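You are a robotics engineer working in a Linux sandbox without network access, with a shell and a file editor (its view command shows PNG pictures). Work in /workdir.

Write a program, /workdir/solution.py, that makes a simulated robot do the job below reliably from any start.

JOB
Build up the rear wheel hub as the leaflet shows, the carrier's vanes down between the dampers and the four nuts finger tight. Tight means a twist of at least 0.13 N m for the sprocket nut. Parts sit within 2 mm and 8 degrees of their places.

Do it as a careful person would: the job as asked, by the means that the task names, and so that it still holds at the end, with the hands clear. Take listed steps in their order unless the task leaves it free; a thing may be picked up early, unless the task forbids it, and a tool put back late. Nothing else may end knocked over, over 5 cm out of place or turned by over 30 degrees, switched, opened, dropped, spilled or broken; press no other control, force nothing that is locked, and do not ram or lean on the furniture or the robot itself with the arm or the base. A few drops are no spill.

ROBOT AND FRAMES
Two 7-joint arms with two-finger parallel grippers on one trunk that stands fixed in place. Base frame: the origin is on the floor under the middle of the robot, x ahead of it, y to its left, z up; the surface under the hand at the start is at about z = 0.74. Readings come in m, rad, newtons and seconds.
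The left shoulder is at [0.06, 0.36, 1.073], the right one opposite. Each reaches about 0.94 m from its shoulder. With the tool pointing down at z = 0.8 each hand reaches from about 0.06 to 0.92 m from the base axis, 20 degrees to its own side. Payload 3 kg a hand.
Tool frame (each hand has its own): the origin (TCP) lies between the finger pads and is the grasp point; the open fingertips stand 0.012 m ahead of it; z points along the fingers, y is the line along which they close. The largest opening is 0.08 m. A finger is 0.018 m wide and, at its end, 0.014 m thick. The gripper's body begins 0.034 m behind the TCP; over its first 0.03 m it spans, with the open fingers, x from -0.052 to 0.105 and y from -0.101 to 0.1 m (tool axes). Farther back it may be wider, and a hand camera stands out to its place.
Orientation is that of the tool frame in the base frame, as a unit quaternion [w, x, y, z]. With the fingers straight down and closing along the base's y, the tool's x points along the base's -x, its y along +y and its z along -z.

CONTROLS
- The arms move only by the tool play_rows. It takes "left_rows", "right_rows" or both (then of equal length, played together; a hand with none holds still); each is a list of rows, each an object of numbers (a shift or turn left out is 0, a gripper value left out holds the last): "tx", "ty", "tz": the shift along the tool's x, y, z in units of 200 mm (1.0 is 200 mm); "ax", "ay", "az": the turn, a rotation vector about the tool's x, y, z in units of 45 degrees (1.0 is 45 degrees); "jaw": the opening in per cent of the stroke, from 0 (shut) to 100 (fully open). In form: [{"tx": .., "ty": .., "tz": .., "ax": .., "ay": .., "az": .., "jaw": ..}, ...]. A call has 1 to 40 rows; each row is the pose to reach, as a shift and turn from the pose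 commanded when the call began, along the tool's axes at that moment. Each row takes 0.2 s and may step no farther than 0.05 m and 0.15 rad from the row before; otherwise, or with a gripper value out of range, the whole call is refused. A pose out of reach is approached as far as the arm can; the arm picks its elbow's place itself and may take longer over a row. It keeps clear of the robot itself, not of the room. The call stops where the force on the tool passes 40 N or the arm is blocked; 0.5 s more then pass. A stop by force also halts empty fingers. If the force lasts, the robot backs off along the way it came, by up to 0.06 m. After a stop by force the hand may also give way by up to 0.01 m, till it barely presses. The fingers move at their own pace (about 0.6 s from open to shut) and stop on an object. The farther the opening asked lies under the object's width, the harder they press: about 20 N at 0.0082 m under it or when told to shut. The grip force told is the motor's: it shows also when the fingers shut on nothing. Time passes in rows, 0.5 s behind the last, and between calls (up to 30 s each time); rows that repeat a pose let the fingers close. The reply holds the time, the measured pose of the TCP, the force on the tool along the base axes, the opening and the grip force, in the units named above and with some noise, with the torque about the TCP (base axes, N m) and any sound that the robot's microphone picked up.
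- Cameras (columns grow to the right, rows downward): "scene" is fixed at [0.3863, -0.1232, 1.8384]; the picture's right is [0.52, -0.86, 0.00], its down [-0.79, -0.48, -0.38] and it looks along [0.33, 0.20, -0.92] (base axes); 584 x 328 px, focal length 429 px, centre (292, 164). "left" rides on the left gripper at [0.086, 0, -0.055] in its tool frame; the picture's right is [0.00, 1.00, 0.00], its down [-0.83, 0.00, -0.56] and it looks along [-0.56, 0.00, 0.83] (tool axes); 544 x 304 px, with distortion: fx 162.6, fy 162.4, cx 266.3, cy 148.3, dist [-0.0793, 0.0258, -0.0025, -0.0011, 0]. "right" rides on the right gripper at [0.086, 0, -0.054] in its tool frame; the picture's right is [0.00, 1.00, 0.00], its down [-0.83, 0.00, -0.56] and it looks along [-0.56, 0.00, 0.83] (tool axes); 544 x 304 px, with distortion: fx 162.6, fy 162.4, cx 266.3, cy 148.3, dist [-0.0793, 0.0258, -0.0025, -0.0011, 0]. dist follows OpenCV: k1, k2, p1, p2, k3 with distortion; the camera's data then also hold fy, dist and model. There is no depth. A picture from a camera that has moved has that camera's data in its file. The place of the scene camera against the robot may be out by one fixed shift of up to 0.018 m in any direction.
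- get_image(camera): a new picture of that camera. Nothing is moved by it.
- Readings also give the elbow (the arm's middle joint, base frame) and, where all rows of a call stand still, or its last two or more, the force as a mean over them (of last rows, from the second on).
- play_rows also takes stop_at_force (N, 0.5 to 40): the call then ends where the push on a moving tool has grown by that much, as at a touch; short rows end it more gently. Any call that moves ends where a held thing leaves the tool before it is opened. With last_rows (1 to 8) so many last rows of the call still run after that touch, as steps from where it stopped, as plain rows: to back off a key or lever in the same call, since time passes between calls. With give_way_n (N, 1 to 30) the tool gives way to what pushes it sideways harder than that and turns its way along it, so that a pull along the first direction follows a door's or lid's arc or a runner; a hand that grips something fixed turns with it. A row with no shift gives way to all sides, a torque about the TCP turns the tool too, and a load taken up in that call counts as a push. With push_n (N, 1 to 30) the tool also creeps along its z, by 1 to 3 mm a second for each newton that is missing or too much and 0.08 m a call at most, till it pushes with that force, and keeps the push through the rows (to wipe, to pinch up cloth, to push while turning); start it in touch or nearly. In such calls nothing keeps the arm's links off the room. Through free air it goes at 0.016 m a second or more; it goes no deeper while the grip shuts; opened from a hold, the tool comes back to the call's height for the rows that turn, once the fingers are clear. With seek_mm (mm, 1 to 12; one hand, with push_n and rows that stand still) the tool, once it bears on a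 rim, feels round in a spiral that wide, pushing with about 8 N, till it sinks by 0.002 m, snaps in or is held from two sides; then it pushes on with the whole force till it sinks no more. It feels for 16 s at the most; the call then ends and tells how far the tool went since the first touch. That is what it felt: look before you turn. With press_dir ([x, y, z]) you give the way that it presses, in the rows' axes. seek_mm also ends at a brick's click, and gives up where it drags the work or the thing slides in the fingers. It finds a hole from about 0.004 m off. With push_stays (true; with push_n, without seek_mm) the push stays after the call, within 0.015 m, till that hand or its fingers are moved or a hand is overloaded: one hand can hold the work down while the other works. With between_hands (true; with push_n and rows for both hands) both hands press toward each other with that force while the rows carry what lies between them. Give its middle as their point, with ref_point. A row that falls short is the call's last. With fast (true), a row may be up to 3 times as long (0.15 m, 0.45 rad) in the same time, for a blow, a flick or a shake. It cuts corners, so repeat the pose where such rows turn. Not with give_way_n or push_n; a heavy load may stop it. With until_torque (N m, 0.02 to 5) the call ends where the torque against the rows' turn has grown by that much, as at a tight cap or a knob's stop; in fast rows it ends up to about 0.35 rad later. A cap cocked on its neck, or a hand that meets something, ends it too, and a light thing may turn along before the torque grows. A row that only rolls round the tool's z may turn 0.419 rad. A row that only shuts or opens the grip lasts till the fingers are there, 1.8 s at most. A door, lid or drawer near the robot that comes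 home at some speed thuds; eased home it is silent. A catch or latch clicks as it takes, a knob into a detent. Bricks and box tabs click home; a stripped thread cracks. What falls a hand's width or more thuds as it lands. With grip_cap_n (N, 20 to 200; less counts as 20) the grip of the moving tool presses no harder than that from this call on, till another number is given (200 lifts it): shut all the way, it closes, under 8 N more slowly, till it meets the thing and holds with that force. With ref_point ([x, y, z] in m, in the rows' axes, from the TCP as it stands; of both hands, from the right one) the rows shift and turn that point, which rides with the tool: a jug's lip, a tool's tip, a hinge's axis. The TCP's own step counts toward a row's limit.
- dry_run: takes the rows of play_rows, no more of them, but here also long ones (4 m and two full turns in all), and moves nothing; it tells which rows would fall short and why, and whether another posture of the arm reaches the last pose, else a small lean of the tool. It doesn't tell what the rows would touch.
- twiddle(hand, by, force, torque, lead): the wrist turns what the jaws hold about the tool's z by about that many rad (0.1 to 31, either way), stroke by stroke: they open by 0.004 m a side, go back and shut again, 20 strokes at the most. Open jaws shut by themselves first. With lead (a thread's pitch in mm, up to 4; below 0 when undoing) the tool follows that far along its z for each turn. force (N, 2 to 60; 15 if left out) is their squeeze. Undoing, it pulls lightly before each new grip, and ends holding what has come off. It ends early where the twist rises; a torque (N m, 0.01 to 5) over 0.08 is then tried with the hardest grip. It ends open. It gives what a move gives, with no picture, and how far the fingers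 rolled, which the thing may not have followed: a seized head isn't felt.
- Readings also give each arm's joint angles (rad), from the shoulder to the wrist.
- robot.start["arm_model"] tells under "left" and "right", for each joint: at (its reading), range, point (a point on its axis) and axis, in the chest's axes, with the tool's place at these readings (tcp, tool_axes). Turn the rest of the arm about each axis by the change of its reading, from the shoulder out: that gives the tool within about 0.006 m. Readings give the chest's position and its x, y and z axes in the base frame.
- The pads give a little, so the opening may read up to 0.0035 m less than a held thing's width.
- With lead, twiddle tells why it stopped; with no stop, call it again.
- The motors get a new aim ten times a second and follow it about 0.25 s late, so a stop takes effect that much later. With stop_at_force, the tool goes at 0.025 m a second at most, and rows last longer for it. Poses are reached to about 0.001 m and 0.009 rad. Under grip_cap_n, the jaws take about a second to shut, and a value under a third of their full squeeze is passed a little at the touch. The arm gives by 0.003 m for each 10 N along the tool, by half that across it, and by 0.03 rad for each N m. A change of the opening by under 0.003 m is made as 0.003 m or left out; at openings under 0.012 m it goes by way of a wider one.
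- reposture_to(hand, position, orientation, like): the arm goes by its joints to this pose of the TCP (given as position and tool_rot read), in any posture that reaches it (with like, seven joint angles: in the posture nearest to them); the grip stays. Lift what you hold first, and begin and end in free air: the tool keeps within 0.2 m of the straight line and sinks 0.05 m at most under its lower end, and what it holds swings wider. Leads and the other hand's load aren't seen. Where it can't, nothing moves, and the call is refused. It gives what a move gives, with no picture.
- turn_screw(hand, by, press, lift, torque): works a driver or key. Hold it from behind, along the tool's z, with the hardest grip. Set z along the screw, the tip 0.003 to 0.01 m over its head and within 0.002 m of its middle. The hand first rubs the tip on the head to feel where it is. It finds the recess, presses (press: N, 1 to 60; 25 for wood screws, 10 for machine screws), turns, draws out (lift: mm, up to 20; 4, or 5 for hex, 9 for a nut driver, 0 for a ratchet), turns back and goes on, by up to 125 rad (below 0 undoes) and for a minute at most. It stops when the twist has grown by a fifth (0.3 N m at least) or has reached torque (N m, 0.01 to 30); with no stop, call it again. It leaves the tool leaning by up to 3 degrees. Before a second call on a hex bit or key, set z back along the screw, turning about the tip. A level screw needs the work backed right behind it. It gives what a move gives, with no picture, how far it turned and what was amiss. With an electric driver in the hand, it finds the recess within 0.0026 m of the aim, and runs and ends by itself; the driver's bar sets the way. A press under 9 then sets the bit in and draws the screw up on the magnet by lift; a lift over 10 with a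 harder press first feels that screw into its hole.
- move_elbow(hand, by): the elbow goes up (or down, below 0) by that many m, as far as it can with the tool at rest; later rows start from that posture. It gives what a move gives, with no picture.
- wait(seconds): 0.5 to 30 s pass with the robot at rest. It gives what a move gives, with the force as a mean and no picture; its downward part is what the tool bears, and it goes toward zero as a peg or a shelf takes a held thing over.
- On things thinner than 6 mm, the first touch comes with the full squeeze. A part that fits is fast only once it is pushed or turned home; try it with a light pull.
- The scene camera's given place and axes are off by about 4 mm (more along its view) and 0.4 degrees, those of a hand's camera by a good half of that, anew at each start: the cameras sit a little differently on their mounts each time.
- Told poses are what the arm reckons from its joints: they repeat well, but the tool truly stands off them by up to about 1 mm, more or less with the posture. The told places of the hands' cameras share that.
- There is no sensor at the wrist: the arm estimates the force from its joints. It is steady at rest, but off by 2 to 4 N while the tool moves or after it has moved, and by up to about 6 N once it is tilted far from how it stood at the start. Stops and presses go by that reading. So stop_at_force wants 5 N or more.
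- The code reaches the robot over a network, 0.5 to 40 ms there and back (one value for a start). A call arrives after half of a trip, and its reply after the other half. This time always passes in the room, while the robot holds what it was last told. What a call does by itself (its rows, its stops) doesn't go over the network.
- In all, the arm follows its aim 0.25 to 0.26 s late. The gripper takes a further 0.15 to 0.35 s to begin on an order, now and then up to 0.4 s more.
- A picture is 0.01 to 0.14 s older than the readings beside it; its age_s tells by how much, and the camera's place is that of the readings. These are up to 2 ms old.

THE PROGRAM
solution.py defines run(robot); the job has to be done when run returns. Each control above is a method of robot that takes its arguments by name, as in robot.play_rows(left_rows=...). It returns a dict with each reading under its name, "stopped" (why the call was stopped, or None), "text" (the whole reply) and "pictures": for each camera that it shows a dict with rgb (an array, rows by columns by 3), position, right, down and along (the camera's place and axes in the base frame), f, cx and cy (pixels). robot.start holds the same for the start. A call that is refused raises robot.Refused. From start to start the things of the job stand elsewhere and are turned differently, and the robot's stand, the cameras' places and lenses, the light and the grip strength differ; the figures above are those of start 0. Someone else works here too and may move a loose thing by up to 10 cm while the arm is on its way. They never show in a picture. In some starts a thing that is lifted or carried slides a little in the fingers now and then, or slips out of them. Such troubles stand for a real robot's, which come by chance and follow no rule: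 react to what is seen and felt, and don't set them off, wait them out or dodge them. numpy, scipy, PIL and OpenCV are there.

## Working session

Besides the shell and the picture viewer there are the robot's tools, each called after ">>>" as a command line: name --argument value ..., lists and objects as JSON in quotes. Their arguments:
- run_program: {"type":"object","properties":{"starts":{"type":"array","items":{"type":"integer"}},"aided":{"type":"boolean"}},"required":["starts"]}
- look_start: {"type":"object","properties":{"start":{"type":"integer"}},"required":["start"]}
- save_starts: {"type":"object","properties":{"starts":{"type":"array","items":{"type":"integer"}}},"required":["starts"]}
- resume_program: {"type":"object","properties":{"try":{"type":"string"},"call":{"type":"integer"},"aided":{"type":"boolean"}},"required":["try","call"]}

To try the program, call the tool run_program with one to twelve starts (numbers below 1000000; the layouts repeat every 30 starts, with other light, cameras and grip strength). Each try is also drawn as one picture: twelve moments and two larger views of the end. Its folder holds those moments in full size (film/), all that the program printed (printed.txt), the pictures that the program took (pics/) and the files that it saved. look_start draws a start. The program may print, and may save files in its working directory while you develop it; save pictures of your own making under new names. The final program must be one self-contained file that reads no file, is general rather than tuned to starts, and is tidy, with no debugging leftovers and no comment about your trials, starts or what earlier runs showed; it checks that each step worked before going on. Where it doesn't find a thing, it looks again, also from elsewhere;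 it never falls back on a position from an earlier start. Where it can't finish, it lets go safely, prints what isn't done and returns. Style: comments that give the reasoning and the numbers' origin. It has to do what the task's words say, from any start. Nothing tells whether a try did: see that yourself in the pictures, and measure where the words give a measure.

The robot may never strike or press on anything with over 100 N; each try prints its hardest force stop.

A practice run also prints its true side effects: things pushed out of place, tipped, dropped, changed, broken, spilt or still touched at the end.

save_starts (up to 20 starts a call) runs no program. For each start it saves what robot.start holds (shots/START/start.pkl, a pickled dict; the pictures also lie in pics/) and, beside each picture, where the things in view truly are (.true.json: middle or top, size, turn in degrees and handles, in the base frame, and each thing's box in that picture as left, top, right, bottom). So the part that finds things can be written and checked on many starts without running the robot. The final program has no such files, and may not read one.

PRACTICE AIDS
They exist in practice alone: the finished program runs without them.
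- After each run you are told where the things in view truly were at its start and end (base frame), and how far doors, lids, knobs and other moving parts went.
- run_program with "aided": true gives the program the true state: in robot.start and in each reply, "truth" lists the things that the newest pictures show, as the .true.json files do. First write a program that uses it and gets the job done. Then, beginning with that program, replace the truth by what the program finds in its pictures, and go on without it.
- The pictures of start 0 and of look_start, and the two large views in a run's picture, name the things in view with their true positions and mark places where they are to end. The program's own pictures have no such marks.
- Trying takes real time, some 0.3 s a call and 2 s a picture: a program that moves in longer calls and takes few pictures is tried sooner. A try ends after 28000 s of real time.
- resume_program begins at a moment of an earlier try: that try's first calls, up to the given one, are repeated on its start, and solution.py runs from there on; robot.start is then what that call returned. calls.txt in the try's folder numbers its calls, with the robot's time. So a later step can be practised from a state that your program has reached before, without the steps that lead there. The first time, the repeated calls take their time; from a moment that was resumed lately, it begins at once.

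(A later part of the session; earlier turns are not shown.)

```bash
cd /workdir; grep -n '>>>\|== fit' runs/051_start80/trace.txt | tail -42 | cut -c1-160; grep -n 'tops' src/*.py
```

```text
119:== fit bearing [0. 0. 7.] call 59 real 343 loose hub0 bea1 dam8 car1 spr1 was4 nut4 col1
156:== fit damper [41. 17.  9.] call 81 real 379 loose hub0 bea0 dam8 car1 spr1 was4 nut4 col1
207:>>> Trying again to fit a damper: the damper does not go in
218:== fit damper [41. 17.  9.] call 119 real 426 loose hub0 bea0 dam8 car1 spr1 was4 nut4 col1
234:>>> Trying again to fit a damper: the damper is not where it was
240:== fit damper [41. 17.  9.] call 128 real 441 loose hub0 bea0 dam8 car1 spr1 was4 nut4 col1
276:== fit damper [ 41. -17.   9.] call 149 real 464 loose hub0 bea0 dam7 car1 spr1 was4 nut4 col1
312:== fit damper [17. 41.  9.] call 170 real 491 loose hub0 bea0 dam6 car1 spr1 was4 nut4 col1
348:== fit damper [ 17. -41.   9.] call 191 real 518 loose hub0 bea0 dam5 car1 spr1 was4 nut4 col1
382:== fit damper [-17.  41.   9.] call 210 real 540 loose hub0 bea0 dam4 car1 spr1 was4 nut4 col1
418:== fit damper [-17. -41.   9.] call 231 real 567 loose hub0 bea0 dam3 car1 spr1 was4 nut4 col1
453:== fit damper [-41.  17.   9.] call 251 real 597 loose hub0 bea0 dam2 car1 spr1 was4 nut4 col1
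488:== fit damper [-41. -17.   9.] call 271 real 622 loose hub0 bea0 dam1 car1 spr1 was4 nut4 col1
524:== fit carrier [ 0.  0. 16.] call 292 real 648 loose hub0 bea0 dam0 car1 spr1 was4 nut4 col1
565:== fit sprocket [ 0.  0. 22.] call 318 real 684 loose hub0 bea0 dam0 car0 spr1 was4 nut4 col1
606:== fit washer [54.  0. 26.] call 342 real 721 loose hub0 bea0 dam0 car0 spr0 was4 nut4 col1
645:== fit washer [ 0. 54. 26.] call 364 real 752 loose hub0 bea0 dam0 car0 spr0 was3 nut4 col1
681:== fit washer [-54.   0.  26.] call 383 real 780 loose hub0 bea0 dam0 car0 spr0 was2 nut4 col1
698:>>> Trying again to fit a washer: the washer is not where it was
781:>>> Trying again to fit a washer: the fingers met something by the washer
828:>>> Trying again to fit a washer: the grip on the washer is 0.0 wide
911:>>> Trying again to fit a washer: the fingers met something by the washer
956:>>> Trying again to fit a washer: the fingers met something by the washer
1003:>>> Trying again to fit a washer: the grip on the washer is 11.6 wide
1733:>>> Stopped: time limit of the experiment
1736:>>> Not fitted: 2 x washer, 4 x nut, 1 x collar
1737:>>> real 3159 s, sim 3008 s, 1125 calls, 277 looks
src/20_shapes.py:97:    tops: tuple             # its top over the table: as it is laid out, or lying on a tray or on the table
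src/20_shapes.py:112:        return self.tops[-1]
src/60_job.py:92:        tops = np.where(over, posts[:, 3], 0).max(1).clip(self.arm.table + DAMPER.depth)
src/60_job.py:93:        return (tops + margin - points[:, 2]).max()
src/60_job.py:180:            for pose, share in find(shape, view, self.arm.table + shape.tops[0], len(self.free_seats(shape)) + 1, allowed):
src/60_job.py:371:        for top in shape.tops:
src/60_job.py:706:        if level and part.misses < 4 and any(abs(pose[2, 3] - self.arm.table - top) < 2.5 for top in shape.tops):
```

```bash
cd /workdir; grep -n '>>>\|== fit nut\|passed its limit' runs/051_start88/trace.txt | cut -c1-260
```

```text
696:== fit nut [54.  0. 37.] call 391 real 814 loose hub0 bea0 dam0 car0 spr0 was0 nut4 col1
802:== fit nut [ 0. 54. 37.] call 483 real 1012 loose hub0 bea0 dam0 car0 spr0 was0 nut3 col1
908:== fit nut [-54.   0.  37.] call 575 real 1173 loose hub0 bea0 dam0 car0 spr0 was0 nut2 col1
922:  l c582 t985.0 n1 [765.3 114.4 757. ] y0.2 err [ 0.2 -0.3  1.1] F [ 0.2 -1.3 -0.2] op 20.2/5  stopped in row 1 (left hand): the force on the tool passed its limit at 40 N (the readings are from after the  ['stops so far: 1, the hardest at 40 N']
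923:>>> Trying again to fit a nut: stopped in row 1 (left hand): the force on the tool passed its limit at 40 N (the readings are from after the stop); the commanded pose is now the measured one
924:  l c583 t985.6 n1 [765.4 114.4 756.8] y0.2 err [ 0.1  0.  -0.2] F [ 1.2 -1.1 -0.2] op 30.6/0  stopped in row 1 (left hand): the force on the tool passed its limit at 40 N (the readings are from after the  ['stops so far: 2, the hardest at 40 N']
929:== fit nut [-54.   0.  37.] call 586 real 1187 loose hub0 bea0 dam0 car0 spr0 was0 nut2 col1
1033:== fit nut [ -0. -54.  37.] call 676 real 1352 loose hub0 bea0 dam0 car0 spr0 was0 nut1 col1
1175:>>> The hub is built up and the nuts are tight.
1176:>>> real 1539 s, sim 1294 s, 789 calls, 105 looks
```

```bash
cd /workdir; sed -n 681,830p runs/051_start80/trace.txt | cut -c1-190 | grep -v '^ look'
```

```text
== fit washer [-54.   0.  26.] call 383 real 780 loose hub0 bea0 dam0 car0 spr0 was2 nut4 col1
  l c384 t703.9 n2 [643.4 -51.  901.8] y-33.2 err [-0.3  1.1 -0.1] F [1.  0.  0.1] op 14.0/0   
  l c385 t708.4 n20 [602.1 480.7 947.4] y-0.5 err [ 2.1  0.7 -2.6] F [ 0.6  0.  -0.9] op 79.6/0   
  r c386 t712.2 n16 [ 840.  -276.8  805.5] y60.1 err [ 0.1  0.3 -0.6] F [ 1.2  0.6 -0.5] op 79.6/0   
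   fit#435 washer examine [82] [ 819.26 -312.19  754.83] yaw -0.00 lean [0.01 0.03] q 0.56
   fit#436 washer examine [82] [ 826.54 -307.17  747.11] yaw -0.01 lean [ 0.   -0.01] q 0.33
   fit#437 washer examine [82] [ 819.27 -312.24  743.03] yaw -0.01 lean [0.   0.01] q 0.35
   fit#438 washer examine [82] [ 819.17 -312.32  755.16] yaw -0.00 lean [0.02 0.03] q 0.54
  r c388 t714.2 n4 [ 819.  -312.7  787.7] y60.1 err [-0.2 -0.4  0.5] F [ 0.7 -0.5 -1.1] op 37.6/0   
   fit#439 washer examine [82, 83] [ 821.13 -313.07  756.39] yaw -0.00 lean [0.   0.03] q 0.38
   fit#440 washer examine [82, 83] [ 822.63 -310.25  747.08] yaw -0.00 lean [0.01 0.02] q 0.26
   fit#441 washer examine [82, 83] [ 824.46 -309.13  741.49] yaw -0.00 lean [-0.    0.02] q 0.20
  r c390 t715.8 n4 [ 818.8 -312.8  902.2] y60.1 err [-0.3 -0.3 -0.4] F [ 0.5  1.  -0.7] op 37.6/0   
  r c391 t718.5 n11 [ 789.6 -312.4  902.7] y-0.2 err [-0.4 -0.1  0.1] F [ 1.3 -0.1 -1.1] op 80.0/0   
>>> Trying again to fit a washer: the washer is not where it was
  r c393 t719.9 n1 [ 789.6 -312.4  902.8] y-0.1 err [-0.2 -0.   0.1] F [ 1.1  0.  -1.2] op 80.0/0   
  r c394 t720.8 n2 [ 789.6 -312.4  902.8] y-0.1 err [-0.2 -0.   0.1] F [ 1.2 -0.2 -1.2] op 80.0/0   
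  r c395 t721.6 n1 [ 789.7 -312.3  913.4] y-0.1 err [-0.   0.1 -0.2] F [ 1.2  0.1 -2. ] op 80.0/0   
  r c396 t725.5 n17 [ 819.  -312.5  805.1] y-86.4 err [-0.2 -0.2  0.3] F [ 0.7 -0.1  0.1] op 80.0/0   
  r c398 t726.9 n4 [ 819.2 -312.5  913. ] y-86.4 err [ 0.1 -0.1 -0.6] F [ 0.9  0.5 -1.3] op 80.0/0   
  r c399 t731.0 n18 [ 819.6 -312.4  804.7] y3.4 err [ 0.4 -0.1 -0.1] F [ 0.3 -0.6 -0.8] op 80.0/0   
  r c401 t732.4 n4 [ 819.  -312.6  913. ] y3.4 err [-0.4 -0.2 -0.6] F [ 1.8 -0.9 -2.3] op 80.0/0   
  r c402 t736.7 n18 [ 819.4 -312.3  804.4] y93.5 err [ 0.2  0.  -0.4] F [ 0.5  0.3 -0.9] op 80.0/0   
  r c404 t738.1 n4 [ 818.6 -312.4  913.9] y93.5 err [-0.7 -0.1  0.3] F [ 1.2 -1.  -1.8] op 80.0/0   
  r c405 t742.2 n18 [ 818.5 -311.9  804.5] y-176.4 err [-0.7  0.4 -0.3] F [ 1.3 -0.4 -1. ] op 80.0/0   
   fit#461 washer tumbled 85 [ 866. -275.  748.] -> [ 871.7 -272.5  755.6] lean 36 q 0.37
   fit#472 washer tumbled 85 [ 820. -291.  757.] -> [ 817.1 -295.2  759.4] lean 48 q 0.27
   fit#483 washer tumbled 85 [ 771. -278.  751.] -> [ 771.4 -269.5  748.7] lean 39 q 0.34
   fit#494 washer tumbled 85 [ 847. -276.  748.] -> [ 854.4 -270.6  750.3] lean 39 q 0.34
   fit#505 washer tumbled 85 [ 864. -313.  748.] -> [ 869.9 -310.9  748.7] lean 39 q 0.32
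   fit#516 washer tumbled 85 [ 866. -275.  748.] -> [ 871.7 -272.5  755.6] lean 36 q 0.37
   fit#527 washer tumbled 85 [ 820. -290.  757.] -> [ 825.2 -287.3  763.7] lean 40 q 0.32
   fit#528 washer tumbled 85 [ 820. -298.  742.] -> [ 819.5 -300.9  736.4] lean 0 q 0.00
   fit#529 washer tumbled 85 [ 822. -323.  742.] -> [ 822.3 -320.2  736.4] lean 0 q 0.00
   fit#540 washer tumbled 85 [ 771. -278.  751.] -> [ 771.4 -269.5  748.7] lean 39 q 0.34
  r c407 t773.6 n4 [ 818.3 -313.5  912.8] y-176.4 err [-0.5 -1.4 -0.8] F [ 1.  -0.4 -1. ] op 80.0/0   
  r c408 t778.2 n20 [ 826.3 -291.4  914.4] y26.1 err [-0.2 -0.1  0.8] F [ 0.4  0.7 -0.4] op 80.0/0   
  r c409 t782.7 n20 [ 831.7 -276.6  805.1] y-83.7 err [-0.3  0.2  0.3] F [-0.3 -0.6 -1. ] op 80.0/0   
  r c411 t784.1 n4 [ 831.9 -277.1  913.8] y-83.7 err [ 0.1 -0.4  0.2] F [ 0.8 -0.3 -0.4] op 80.0/0   
  r c412 t788.2 n18 [ 831.7 -277.2  804.8] y6.2 err [-0.3 -0.4 -0. ] F [ 0.5 -0.5 -1.1] op 80.0/0   
  r c414 t789.6 n4 [ 832.3 -276.8  914.2] y6.2 err [0.5 0.2 0.6] F [ 0.2 -0.9 -1.3] op 80.0/0   
  r c415 t793.9 n18 [ 832.2 -276.1  805. ] y96.2 err [0.2 0.7 0.2] F [-0.2  0.1 -1.3] op 80.0/0   
  r c417 t795.3 n4 [ 832.4 -277.2  913.6] y96.2 err [ 0.3 -0.8  0. ] F [ 0.4 -1.  -1.7] op 80.0/0   
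  r c418 t799.5 n18 [ 831.9 -277.   805.1] y-174.0 err [-0.1 -0.2  0.3] F [ 0.5 -0.2 -0.1] op 80.0/0   
   fit#552 washer tumbled 89 [ 872. -272.  756.] -> [ 871.7 -272.6  756. ] lean 40 q 0.33
  r c420 t803.0 n4 [ 832.2 -277.3  913.4] y-174.0 err [ 0.3 -0.4 -0.2] F [ 1.5 -0.1 -1.3] op 80.0/0   
  r c421 t807.5 n20 [ 813.5 -273.8  913.3] y27.5 err [ 0.4 -1.  -0.3] F [-0.1  0.9 -1.6] op 80.0/0   
  r c422 t812.1 n20 [ 800.  -270.4  804.6] y-83.1 err [ 0.  -0.4 -0.2] F [ 0.6  0.1 -0.4] op 80.0/0   
  r c424 t813.5 n4 [ 799.6 -270.1  913.8] y-83.0 err [-0.4  0.1  0.2] F [ 0.8  0.6 -0.8] op 80.0/0   
  r c425 t817.6 n18 [ 800.5 -270.3  805.4] y7.1 err [ 0.5 -0.3  0.6] F [ 0.4  1.  -0.2] op 80.0/0   
  r c427 t819.1 n4 [ 800.  -270.5  913.3] y7.1 err [-0.3 -0.3 -0.3] F [ 1.  -0.1  0.1] op 80.0/0   
  r c428 t823.3 n18 [ 799.8 -269.1  804.6] y97.1 err [-0.2  0.9 -0.2] F [-0.3 -0.1 -1.1] op 80.0/0   
  r c430 t824.6 n4 [ 799.6 -269.7  912.9] y97.1 err [-0.3 -0.2 -0.7] F [ 0.2  0.  -1.1] op 80.0/0   
  r c431 t828.8 n18 [ 799.4 -270.3  804.3] y-173.2 err [-0.6 -0.3 -0.5] F [-0.5 -0.8  0. ] op 80.0/0   
   fit#554 washer tumbled 93 [ 821. -307.  742.] -> [ 818.5 -308.5  742. ] lean 14 q 0.20
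   fit#565 washer tumbled 93 [ 865. -274.  748.] -> [ 870.9 -273.7  748.2] lean 53 q 0.35
   fit#576 washer tumbled 93 [ 828. -333.  742.] -> [ 830.6 -323.8  749.2] lean 39 q 0.09
   fit#587 washer tumbled 93 [ 802. -256.  754.] -> [ 800.1 -259.1  749.5] lean 48 q 0.38
   fit#598 washer tumbled 93 [ 890. -270.  742.] -> [ 884.1 -275.8  743.5] lean 10 q 0.16
   fit#609 washer tumbled 93 [ 865. -274.  748.] -> [ 870.9 -273.7  748.2] lean 53 q 0.35
   fit#620 washer tumbled 93 [ 818. -297.  748.] -> [ 817.5 -295.9  744.5] lean 49 q 0.26
   fit#631 washer tumbled 93 [ 802. -256.  754.] -> [ 800.1 -259.1  749.5] lean 48 q 0.38
   fit#642 washer tumbled 93 [ 890. -270.  742.] -> [ 884.1 -275.8  743.5] lean 10 q 0.16
   fit#653 washer tumbled 93 [ 833. -274.  748.] -> [ 830.1 -269.7  749.5] lean 51 q 0.31
  r c433 t860.1 n4 [ 799.5 -270.5  913.6] y-173.2 err [-0.1 -0.3  0. ] F [ 1.5  0.1 -1.1] op 80.0/0   
  r c434 t864.7 n20 [ 800.5 -263.9  913.8] y28.5 err [ 0.6 -0.3  0.2] F [ 0.4 -0.1 -0.8] op 80.0/0   
  r c435 t869.3 n20 [ 800.1 -258.8  804.8] y-82.1 err [ 0.   0.3 -0. ] F [ 1.3 -0.9 -1.2] op 80.0/0   
  r c437 t870.8 n4 [ 799.9 -259.1  913.9] y-82.1 err [-0.2 -0.2  0.3] F [ 0.5 -0.4 -0.8] op 80.0/0   
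  r c438 t875.0 n18 [ 800.4 -259.   804.8] y7.8 err [ 0.3  0.1 -0. ] F [ 0.9 -0.3 -1.7] op 80.0/0   
  r c440 t876.3 n4 [ 799.9 -259.2  913.3] y7.8 err [-0.4 -0.2 -0.3] F [ 1.1 -0.2 -1.5] op 80.0/0   
  r c441 t880.5 n18 [ 800.1 -259.6  805. ] y97.7 err [ 0.  -0.5  0.2] F [-0.5  0.3 -0.8] op 80.0/0   
  r c443 t881.9 n4 [ 800.  -258.9  913.3] y97.7 err [-0.1  0.5 -0.3] F [ 1.4  0.2 -1. ] op 80.0/0   
  r c444 t886.0 n18 [ 800.3 -259.1  804.4] y-172.3 err [ 0.2 -0.  -0.4] F [ 0.5  0.4 -1.6] op 80.0/0   
   fit#665 washer tumbled 97 [ 800. -259.  749.] -> [ 793.8 -258.6  748.8] lean 51 q 0.41
   rough plan cost 19.3 right [ 794. -257.  761.] yaw -86 lean 10 width 21.5 wide 38
  r c446 t902.7 n4 [ 799.7 -259.6  913.1] y-172.3 err [-0.5 -0.5 -0.5] F [ 1.1 -0.4 -1.3] op 80.0/0   
  r c447 t907.6 n21 [ 796.  -257.5  913.9] y23.5 err [-0.3  0.1  0.3] F [ 0.7  0.9 -0.3] op 38.4/0   
  r c448 t912.1 n20 [ 793.4 -256.2  790.6] y-86.3 err [-0.3  0.3  0. ] F [ 0.3 -0.4 -1.4] op 38.4/0   
  r c449 t915.0 n14 [ 793.1 -256.8  766.2] y-86.3 err [-0.6 -0.3 11.6] F [0.4 0.2 0.2] op 38.4/0 {'stop_at_force': 7} stopped in row 11 (right hand): the force on the tool changed by as much
  r c450 t916.0 n5 [ 793.7 -256.3  766.4] y-86.1 err [-0.   0.2 11.8] F [ 1.   0.4 -0.5] op 38.4/0 {'stop_at_force': 7} stopped in row 3 (right hand): the force on the tool changed by as muc
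   lower -> 11.82
>>> Trying again to fit a washer: the fingers met something by the washer
  r c451 t917.1 n1 [ 793.9 -256.3  766.2] y-86.1 err [ 0.2  0.  -0.2] F [2.1 0.5 1.5] op 48.0/0   
  r c452 t918.9 n6 [ 793.3 -257.   902.1] y-86.3 err [-0.4 -0.7 -0.5] F [ 0.6  0.5 -0.4] op 48.4/0   
  r c453 t919.8 n1 [ 793.  -256.7  913.6] y-86.3 err [-0.3  0.2  0. ] F [ 1.1  0.5 -1.2] op 48.4/0   
  r c454 t921.9 n8 [ 794.3 -258.4  804.5] y-82.5 err [ 0.5  0.2 -0.3] F [ 0.1  0.9 -1. ] op 80.0/0   
  r c456 t923.5 n4 [ 794.  -258.7  914.3] y-82.5 err [-0.1 -0.2  0.7] F [ 1.1 -0.3 -0.5] op 80.0/0   
  r c457 t927.6 n18 [ 794.  -258.1  804.5] y7.9 err [ 0.2  0.5 -0.3] F [-0.8  0.2 -1.2] op 80.0/0   
  r c459 t929.0 n4 [ 793.7 -258.6  913.7] y7.9 err [-0.2 -0.3  0.1] F [ 0.4 -0.2 -1.5] op 80.0/0   
  r c460 t933.2 n18 [ 793.8 -258.9  805.6] y97.9 err [-0.  -0.3  0.8] F [ 0.4 -0.1 -0.6] op 80.0/0   
  r c462 t934.6 n4 [ 793.7 -259.3  913.6] y97.9 err [-0.1 -0.5  0. ] F [-0.1 -0.5 -1.6] op 80.0/0   
  r c463 t938.7 n18 [ 793.7 -258.6  804.7] y-172.1 err [-0.1  0.  -0.1] F [-0.2  0.5  0.2] op 80.0/0   
   fit#667 washer tumbled 101 [ 820. -306.  742.] -> [ 816.8 -310.2  742.5] lean 12 q 0.21
   fit#678 washer tumbled 101 [ 826. -334.  742.] -> [ 819.7 -326.2  743.6] lean 42 q 0.11
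   fit#689 washer tumbled 101 [ 862. -273.  751.] -> [ 867.9 -279.7  757.8] lean 32 q 0.41
   fit#700 washer tumbled 101 [ 870. -272.  754.] -> [ 870.5 -274.3  748.3] lean 50 q 0.34
   fit#711 washer tumbled 101 [ 798. -254.  754.] -> [ 799.2 -257.1  757.7] lean 49 q 0.36
   fit#722 washer tumbled 101 [ 816. -297.  748.] -> [ 821.7 -290.9  751.8] lean 44 q 0.28
   fit#733 washer tumbled 101 [ 862. -273.  751.] -> [ 867.9 -279.7  757.8] lean 32 q 0.41
   fit#744 washer tumbled 101 [ 870. -272.  754.] -> [ 870.5 -274.3  748.3] lean 50 q 0.34
   fit#755 washer tumbled 101 [ 798. -254.  754.] -> [ 799.2 -257.1  757.7] lean 49 q 0.36
   fit#763 washer tumbled 101 [ 769. -242.  742.] -> [ 763.8 -249.3  747.1] lean 56 q 0.28
  r c465 t970.1 n4 [ 793.9 -259.6  913.7] y-172.1 err [ 0.1 -1.   0.1] F [ 0.9 -0.4 -2.1] op 80.0/0   
  r c466 t974.8 n21 [ 817.3 -274.1  913.8] y24.5 err [ 0.5 -0.7  0.2] F [ 1.  -0.6 -1.7] op 80.0/0   
  r c467 t979.4 n20 [ 832.3 -282.8  804.4] y-84.0 err [ 0.2  0.5 -0.4] F [ 0.7  0.3 -1.4] op 80.0/0   
  r c469 t980.8 n4 [ 832.3 -283.9  913.8] y-84.0 err [ 0.1 -0.9  0.2] F [ 1.5  0.7 -2.4] op 80.0/0   
  r c470 t984.9 n18 [ 832.1 -283.9  804.7] y5.7 err [-0.  -0.6 -0.1] F [ 0.5  0.6 -0.4] op 80.0/0   
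  r c472 t986.3 n4 [ 832.  -283.7  913.6] y5.7 err [-0.1 -0.   0. ] F [ 1.1  0.  -0.9] op 80.0/0   
  r c473 t990.6 n18 [ 831.9 -283.   805.4] y95.4 err [-0.2  0.3  0.6] F [ 0.1  0.2 -0.5] op 80.0/0   
  r c475 t992.0 n4 [ 832.  -283.5  912.7] y95.4 err [ 0.  -0.4 -0.9] F [-0.7  1.  -2.1] op 80.0/0   
  r c476 t996.2 n18 [ 832.2 -283.2  805. ] y-174.4 err [0.1 0.1 0.2] F [-1.1  1.1 -1.4] op 80.0/0   
   fit#775 washer tumbled 105 [ 868. -280.  758.] -> [ 871.1 -281.4  757.5] lean 40 q 0.43
   rough plan cost 23.6 right [ 869. -281.  769.] yaw -178 lean 10 width 21.4 wide 29
  r c478 t1009.5 n4 [ 832.4 -284.1  913. ] y-174.4 err [ 0.2 -0.9 -0.6] F [ 0.8  0.2 -1.9] op 80.0/0   
  r c479 t1011.7 n8 [ 869.3 -281.8  798.8] y-177.9 err [ 0.2 -0.3 -0.5] F [ 0.1 -0.1 -1. ] op 30.0/0   
  r c480 t1014.9 n13 [ 869.7 -281.7  768. ] y-177.9 err [ 0.6 -0.2  4.7] F [ 0.   0.4 -0.4] op 30.0/0 {'stop_at_force': 7} stopped in row 13 (right hand): the force on the tool changed by as
  r c481 t1016.1 n3 [ 869.7 -281.5  768. ] y-177.9 err [ 0.6 -0.   4.7] F [-1.1  0.4 -0.2] op 30.0/0 {'stop_at_force': 7} stopped in row 3 (right hand): the force on the tool changed by as m
   lower -> 4.65
  r c482 t1017.0 n2 [ 869.8 -281.6  768. ] y-177.9 err [ 0.1 -0.1 -0.5] F [-0.3  0.2 -0.6] op 30.0/0   
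  r c483 t1018.1 n1 [ 869.8 -281.7  768. ] y-177.9 err [ 0.1 -0.2 -0.5] F [ 0.2  0.5 -0.7] op 0.0/32   
>>> Trying again to fit a washer: the grip on the washer is 0.0 wide
  r c484 t1019.3 n1 [ 869.7 -281.7  768. ] y-177.9 err [ 0.  -0.2 -0.5] F [ 0.   0.4 -1. ] op 10.0/0   
  r c485 t1021.0 n6 [ 869.2 -281.6  902. ] y-177.9 err [-0.5 -0.1 -0.6] F [ 0.3 -0.1 -0.9] op 10.0/0   
```

```bash
cd /workdir; sed -n 908,950p runs/051_start88/trace.txt | cut -c1-190 | grep -v '^ look'; cat runs/051_start80/printed.txt | tail -30; cat dev/views.py
```

```text
== fit nut [-54.   0.  37.] call 575 real 1173 loose hub0 bea0 dam0 car0 spr0 was0 nut2 col1
  l c576 t975.9 n2 [648.3 -55.8 901.9] y-7.3 err [-1.   0.4 -0.8] F [ 0.5 -0.2 -0.2] op 13.3/0   
  l c577 t979.3 n14 [802.2 114.6 804.6] y-1.8 err [-0.7  0.9  0.3] F [ 0.2 -0.1 -0.2] op 80.0/0   
   fit#454 nut examine [90] [763.32 115.04 755.83] yaw -0.85 lean [-0.02  0.  ] q 0.93
   fit#455 nut examine [90] [764.28 114.97 753.56] yaw -1.02 lean [ 0.01 -0.  ] q 0.90
   fit#456 nut examine [90] [763.44 115.03 755.55] yaw -0.56 lean [-0.01  0.  ] q 0.95
  l c579 t981.0 n4 [763.2 115.1 784.8] y-0.3 err [-0.2  0.1  0.8] F [ 0.5 -0.7 -1.1] op 33.1/0   
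   fit#457 nut examine [90, 91] [763.31 114.99 755.94] yaw -0.24 lean [0.01 0.  ] q 0.95
   fit#458 nut examine [90, 91] [763.59 114.98 755.53] yaw -0.22 lean [0. 0.] q 0.96
   fit#459 nut examine [90, 91] [764.97 114.9  751.94] yaw -0.06 lean [ 0.03 -0.  ] q 0.54
  l c581 t984.0 n11 [765.4 114.4 756.6] y0.2 err [ 0.4 -0.5  1.2] F [-0.5 -0.8  1.9] op 33.1/0 {'stop_at_force': 7}  
   lower -> 1.16
  l c582 t985.0 n1 [765.3 114.4 757. ] y0.2 err [ 0.2 -0.3  1.1] F [ 0.2 -1.3 -0.2] op 20.2/5  stopped in row 1 (left hand): the force on the tool passed its limit at 40 N (the readings are 
>>> Trying again to fit a nut: stopped in row 1 (left hand): the force on the tool passed its limit at 40 N (the readings are from after the stop); the commanded pose is now the measured one
  l c583 t985.6 n1 [765.4 114.4 756.8] y0.2 err [ 0.1  0.  -0.2] F [ 1.2 -1.1 -0.2] op 30.6/0  stopped in row 1 (left hand): the force on the tool passed its limit at 40 N (the readings are 
  l c584 t987.4 n6 [764.9 114.8 902.8] y0.2 err [-0.5  0.4  0.1] F [ 1.  -1.9 -1.2] op 30.6/0   ['stops so far: 2, the hardest at 40 N']
  l c585 t990.3 n12 [ 640.9 -109.4  902.9] y-39.0 err [-0.3 -0.   0.2] F [-1.  -0.1 -0.2] op 80.0/0   ['stops so far: 2, the hardest at 40 N']
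   fit#460 sprocket see_hub [92] [ 641.69 -108.7   830.33] yaw 82.58 lean [0.06 0.16] q 0.73
== fit nut [-54.   0.  37.] call 586 real 1187 loose hub0 bea0 dam0 car0 spr0 was0 nut2 col1
  l c587 t994.4 n16 [812.8 146.6 801.4] y-36.7 err [-0.  -0.4 -1.7] F [ 1.6 -0.6 -0.2] op 80.0/0   ['stops so far: 2, the hardest at 40 N']
   fit#461 nut examine [93] [780.44 170.94 755.76] yaw -38.40 lean [-0.02 -0.  ] q 0.93
   fit#462 nut examine [93] [781.13 170.42 753.66] yaw -38.18 lean [ 0.   -0.02] q 0.92
   fit#463 nut examine [93] [780.51 170.88 755.55] yaw -38.73 lean [-0.01 -0.  ] q 0.93
  l c589 t996.1 n4 [779.8 170.6 784.4] y-38.6 err [-0.7 -0.3  0.4] F [ 0.  -2.2  0.4] op 33.3/0   ['stops so far: 2, the hardest at 40 N']
   fit#464 nut examine [93, 94] [780.29 170.92 756.11] yaw -39.14 lean [-0.   -0.03] q 0.97
   fit#465 nut examine [93, 94] [780.49 170.76 755.73] yaw -39.12 lean [ 0.01 -0.03] q 0.97
   fit#466 nut examine [93, 94] [780.45 170.8  755.81] yaw -39.17 lean [ 0.   -0.03] q 0.97
  l c591 t998.9 n10 [780.7 170.7 759.7] y-39.3 err [ 0.2 -0.1  0.4] F [ 0.6 -0.3 -0.6] op 33.3/0 {'stop_at_force': 7}  ['stops so far: 2, the hardest at 40 N']
   lower -> 0.39
  l c592 t1000.1 n1 [780.8 170.7 759.8] y-39.3 err [ 0.3 -0.1  0.4] F [ 0.5 -0.4 -0.6] op 16.3/43   ['stops so far: 2, the hardest at 40 N']
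   fit#467 nut see_load [95] [0.2  0.06 0.15] yaw 0.00 lean [ 0.17 -0.26] q 1.00
  l c594 t1001.1 n2 [780.4 170.6 779.1] y-39.3 err [-0.1 -0.2 -0.3] F [ 0.4 -1.7 -0.5] op 16.3/43   ['stops so far: 2, the hardest at 40 N']
  l c595 t1007.2 n26 [ 589.3 -102.5  869.2] y-7.0 err [ 1.2 -0.7  0.5] F [ 1.4 -0.2 -0.7] op 16.3/43   ['stops so far: 2, the hardest at 40 N']
   fit#468 nut see_load [96] [-0.    0.   -0.03] yaw -0.00 lean [0.23 0.07] q 0.86
   fit#469 sprocket see_hub [96] [ 641.16 -108.94  830.25] yaw 82.71 lean [ 0.06 -0.17] q 0.93
  l c597 t1008.5 n2 [ 588.  -102.1  863.5] y-7.5 err [ 0.4 -0.  -0.3] F [ 1.5  0.3 -0.2] op 16.3/43   ['stops so far: 2, the hardest at 40 N']
Trying again to fit a damper: the damper does not go in
Trying again to fit a damper: the damper is not where it was
Trying again to fit a washer: the washer is not where it was
Trying again to fit a washer: the fingers met something by the washer
Trying again to fit a washer: the grip on the washer is 0.0 wide
Trying again to fit a washer: the fingers met something by the washer
Trying again to fit a washer: the fingers met something by the washer
Trying again to fit a washer: the grip on the washer is 11.6 wide
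Stopped: time limit of the experiment
Not fitted: 2 x washer, 4 x nut, 1 x collar
real 3159 s, sim 3008 s, 1125 calls, 277 looks
# views.py run first count x y z [half] [fit# ...]: crops of logged pictures about a point
from cases import *
run = sys.argv[1]; L = pickle.load(open(f'/workdir/runs/{run}/log.pkl', 'rb')); F = pickle.load(open(f'/workdir/runs/{run}/fits.pkl', 'rb'))
i0, n = int(sys.argv[2]), int(sys.argv[3]); at = list(map(float, sys.argv[4:7])); half = int(sys.argv[7]) if len(sys.argv) > 7 else 70
draw = [(SHAPES[F[int(k)]['shape']], F[int(k)]['pose'], c) for k, c in zip(sys.argv[8:], ((255, 0, 0), (0, 255, 0), (255, 255, 0)))]
T = [tile(mkview(L[i]), at, half, 300, draw) for i in range(i0, i0 + n)]
sheet([T[i:i + 4] for i in range(0, n, 4)])
```

```bash
cd /workdir/dev; python views.py 051_start80 82 8 819 -312 755 90; sed -n 85,240p ../src/20_shapes.py
```

```text
    blur: float
    level: float = 0.0
    tone: tuple = None


@dataclass(eq=False)
class Shape:
    """What a part looks like. Its origin lies on its axis, in its top face."""
    name: str
    edges: np.ndarray
    solids: list
    radius: float
    tops: tuple             # its top over the table: as it is laid out, or lying on a tray or on the table
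    mark: Mark
    sure: float             # the share of its edges that has to be found from near by
    tone: tuple = None      # the mix of colours in which it outshines all around it; None for bare metal
    period: float = 0       # the turn after which it looks the same; 0 if it is round
    hue: object = None      # a test of the colours of its middle, of its top and of what lies around it
    posts: tuple = None     # upright cylinders (x, y, radius, top) that enclose it, where one of its radius won't do

    @property
    def large(self):
        """Whether it covers the hub's face."""
        return self.radius > 60

    @property
    def depth(self):
        return self.tops[-1]

    @property
    def steepest(self):
        """How far it may come to lean; a flat part doesn't stay on its edge."""
        return 45 if self.depth < self.radius / 2 else 90

    def middle(self, pose):
        return carry(pose, (0, 0, -self.depth / 2))

    def foot(self, pose):
        """The point under its middle, as low as the part reaches."""
        lean = math.radians(lean_of(pose))
        return self.middle(pose) - UP * (self.depth / 2 * abs(math.cos(lean)) + self.radius * math.sin(lean))

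    def overlaps(self, pose, solids):
        """Whether much of it would lie inside these solids, as told by a ring between its bore and its rim."""
        core = carry(pose, np.c_[circle(0.65 * self.radius), np.full(32, -min(self.depth / 2, 6))])
        return sum((core @ solid[:, :3].T < solid[:, 3] - 2).all(1).mean() for solid in solids) > 0.15

    def solids_at(self, pose):
        return [carry_solid(pose, solid) for solid in self.solids]

    def posts_at(self, pose):
        return [np.insert(carry(pose, (x, y, top)), 2, radius) for x, y, radius, top in self.posts or [(0, 0, self.radius, 0)]]


DARK, GOLD, RED, BLUE = (-0.33, -0.34, -0.33), (0.6, 0.3, -0.9), (0.8, -0.8, 0), (-0.7, 0, 0.7)

# The measures below were taken from hand-camera pictures of the parts from many sides.
HUB_HEIGHT = 67.0   # its top face over the table
AXLE_TOP = 61.0     # over the hub's top face


def hub_shape(inner=29.7, outer=58.4, rib=2.3, rim=66.5, flange=74.6, ledge=15.0, low=9.0, floor=14.6, bore=17.5, seat=6.9):
    """Eight pockets between two octagons, parted by four tall ribs (along x and y) and four low ones.

    The square foot lies along the tall ribs, and tells them from the low ones at a glance.
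    """
    cos, sin = math.cos(math.pi / 8), math.sin(math.pi / 8)
    quarter = []
    for side in (1, -1):
        for z in (0, -floor):
            ends = [((wall - rib * sin) / cos, side * rib, z) for wall in (inner, outer)]
            quarter.append(edge(*ends))
            for wall, end in zip((inner, outer), ends):
                quarter.append(edge(end, wall / cos * heading(45 * side) + z * UP))
        for z in (-low, -floor):
            quarter.append(carry_edges(turn(z=45), edge((34, side * rib, z), (58, side * rib, z))))
    foot, plate = body((box(-80, 80, -80, 80), -HUB_HEIGHT), (box(-80, 80, -80, 80), 10 - HUB_HEIGHT), step=2.5)
    edges = [fourfold(quarter), ring(bore, 0), ring(bore, -seat), ring(rim, 0), ring(flange, -ledge), foot]
    solids = [block(circle(flange), -23, -max(ledge, floor)), block(circle(9, 12), -15, AXLE_TOP), plate]
    for k in range(8):
        outside = [r * heading(a)[:2] for r, a in ((outer / cos, 0), (rim, 0), (rim, 22.5), (rim, 45), (outer / cos, 45))]
        inside = [r * heading(a)[:2] for r, a in ((bore, 0), (inner / cos, 0), (inner / cos, 45), (bore, 45))]
        solids += [block(spun(outside, 45 * k), -15, 0), block(spun(inside, 45 * k), -15, 0),
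                   block(spun(box(30, 64, -rib, rib), 45 * k), -15, -low * (k % 2))]
    return Shape('hub', np.vstack(edges), solids, flange, (HUB_HEIGHT,), Mark(0.42, (rim, bore), 1.5), 0.42, period=90,
                 posts=((0, 0, 8, AXLE_TOP), (0, 0, rim, 0), (0, 0, flange, -ledge)))


def damper_shape(length=27.6, narrow=16.0, wide=39.1, wall=22.4, bevel=2.3, inset=1.7):
    """A wedge with its wide side toward +x, chamfered at the top and a little at the foot."""
    def wedge(less):
        x, near, far = length / 2 - less, narrow / 2 - 0.67 * less, wide / 2 - 1.5 * less
        return [(-x, -near), (x, -far), (x, far), (-x, near)]
    edges, solid = body((wedge(0), -wall), (wedge(0), -bevel), (wedge(inset), 0))
    return Shape('damper', edges, [solid], 22.0, (28, 24), Mark(0.75, (21,), 5, 12, DARK), 0.6, DARK, 360,
                 lambda middle, top, around: middle.sum() < 0.5 * around.sum())


def nut_shape(flats=16.9, height=10.9, bore=5.05):
    """17 mm across the flats, which face +y and -y."""
    hexagon = circle(flats / 2 / math.cos(math.pi / 6), 6)
    edges, solid = body((hexagon, -height), (hexagon, 0))
    return Shape('nut', np.vstack([edges, ring(bore, 0)]), [solid], 9.8, (14.8, 11), Mark(0.6, (10,), 2, 5, DARK), 0.6,
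                 period=60, hue=lambda middle, top, around: middle.sum() < 0.35 * around.sum())


def washer_shape(radius=10.7, bore=5.45):
    return Shape('washer', np.vstack([ring(radius, 0), ring(bore, 0)]), [block(circle(11), -2.5, 0)], 11.0, (14.6, 6.4, 2.5),
                 Mark(0.42, (radius, bore), 0.8), 0.55, hue=lambda middle, top, around: 0.45 < middle.sum() / around.sum() < 1.3)


def bearing_shape(outer=14.8, inner=9.95):
    """The races mirror what is around them; only the red seal has dependable edges."""
    edges = np.vstack([ring(outer, 0), ring(inner, 0, sense=-1)])
    return Shape('bearing', edges, [block(circle(17.5), -14, 0)], 17.5, (18, 14), Mark(0.55, (outer, -inner), 1, 0, RED), 0.55, RED)


def collar_shape(radius=12.7, height=14.0, bore=7.6, bevel=0.8):
    wall, end = circle(radius), circle(radius - bevel)
    edges, solid = body((end, -height), (wall, bevel - height), (wall, -bevel), (end, 0), step=2.6)
    return Shape('collar', np.vstack([edges, ring(bore, 0, sense=-1)]), [solid], 13.0, (18, 14), Mark(0.6, (radius,), 2, 5, BLUE), 0.45,
                 hue=lambda middle, top, around: top[2] > 1.5 * top[0] + 10)


def carrier_shape(disc=66.1, boss=20.0, rise=19.1, bore=7.9, stud=4.8, reach=54.15, tall=20.7):
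    """Its origin lies in the top of the disc; the studs stand along x and y, the vanes between."""
    edges = [ring(disc, 0), ring(boss, 0), ring(boss, rise), ring(bore, rise)]
    solids = [block(circle(disc, 60), -8, 0)]
    posts = [(boss, rise, (0, 0))] + [(stud, tall, reach * heading(90 * k)[:2]) for k in range(4)]
    for radius, height, centre in posts:
        outline, solid = body((circle(radius, 24, centre), 0), (circle(radius, 24, centre), height))
        edges.append(outline[abs(outline[:, 5]) > 0.5])
        solids.append(solid)
    edges += [ring(stud, tall, centre) for _, _, centre in posts[1:]]
    return Shape('carrier', np.vstack(edges), solids, 67.0, (28, 24), Mark(0.5, (disc,), 1.5), 0.45, period=90,
                 posts=((0, 0, disc, 0), *((*centre, radius, height) for radius, height, centre in posts)))


def sprocket_shape(spoke=13.65, inner=31.1, outer=65.7, hole=5.05, reach=54.1, bore=20.4):
    """Four spokes along x and y, each with a stud hole, and four windows between them.

    The walls of these openings are gold too, so only those rims count that hide their wall.
    """
    def rim(corners):
        corners = [np.r_[p, 0] for p in corners]
        return np.vstack([edge(a, b, UP, np.cross(unit(b - a), UP)) for a, b in zip(corners, corners[1:] + corners[:1])])
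    near, far = (math.degrees(math.asin(spoke / r)) for r in (inner, outer))
    window = [inner * heading(a)[:2] for a in np.linspace(near, 90 - near, 7)]
    window += [outer * heading(a)[:2] for a in np.linspace(90 - far, far, 30)]
    edges = [fourfold([rim(window), rim(circle(hole, 20, (reach, 0))[::-1])]), rim(circle(bore, 60)[::-1])]
    solids = [block(outline, -6, 0) for outline in (circle(inner), box(-70, 70, -spoke, spoke), box(-spoke, spoke, -70, 70))]
    return Shape('sprocket', np.vstack(edges), solids, 84.5, (30, 10, 6), Mark(0.5, (-bore, 80), 2.5, 0, GOLD), 0.4, GOLD, 90)


HUB, DAMPER, NUT, WASHER = hub_shape(), damper_shape(), nut_shape(), washer_shape()
BEARING, COLLAR, CARRIER, SPROCKET = bearing_shape(), collar_shape(), carrier_shape(), sprocket_shape()
```

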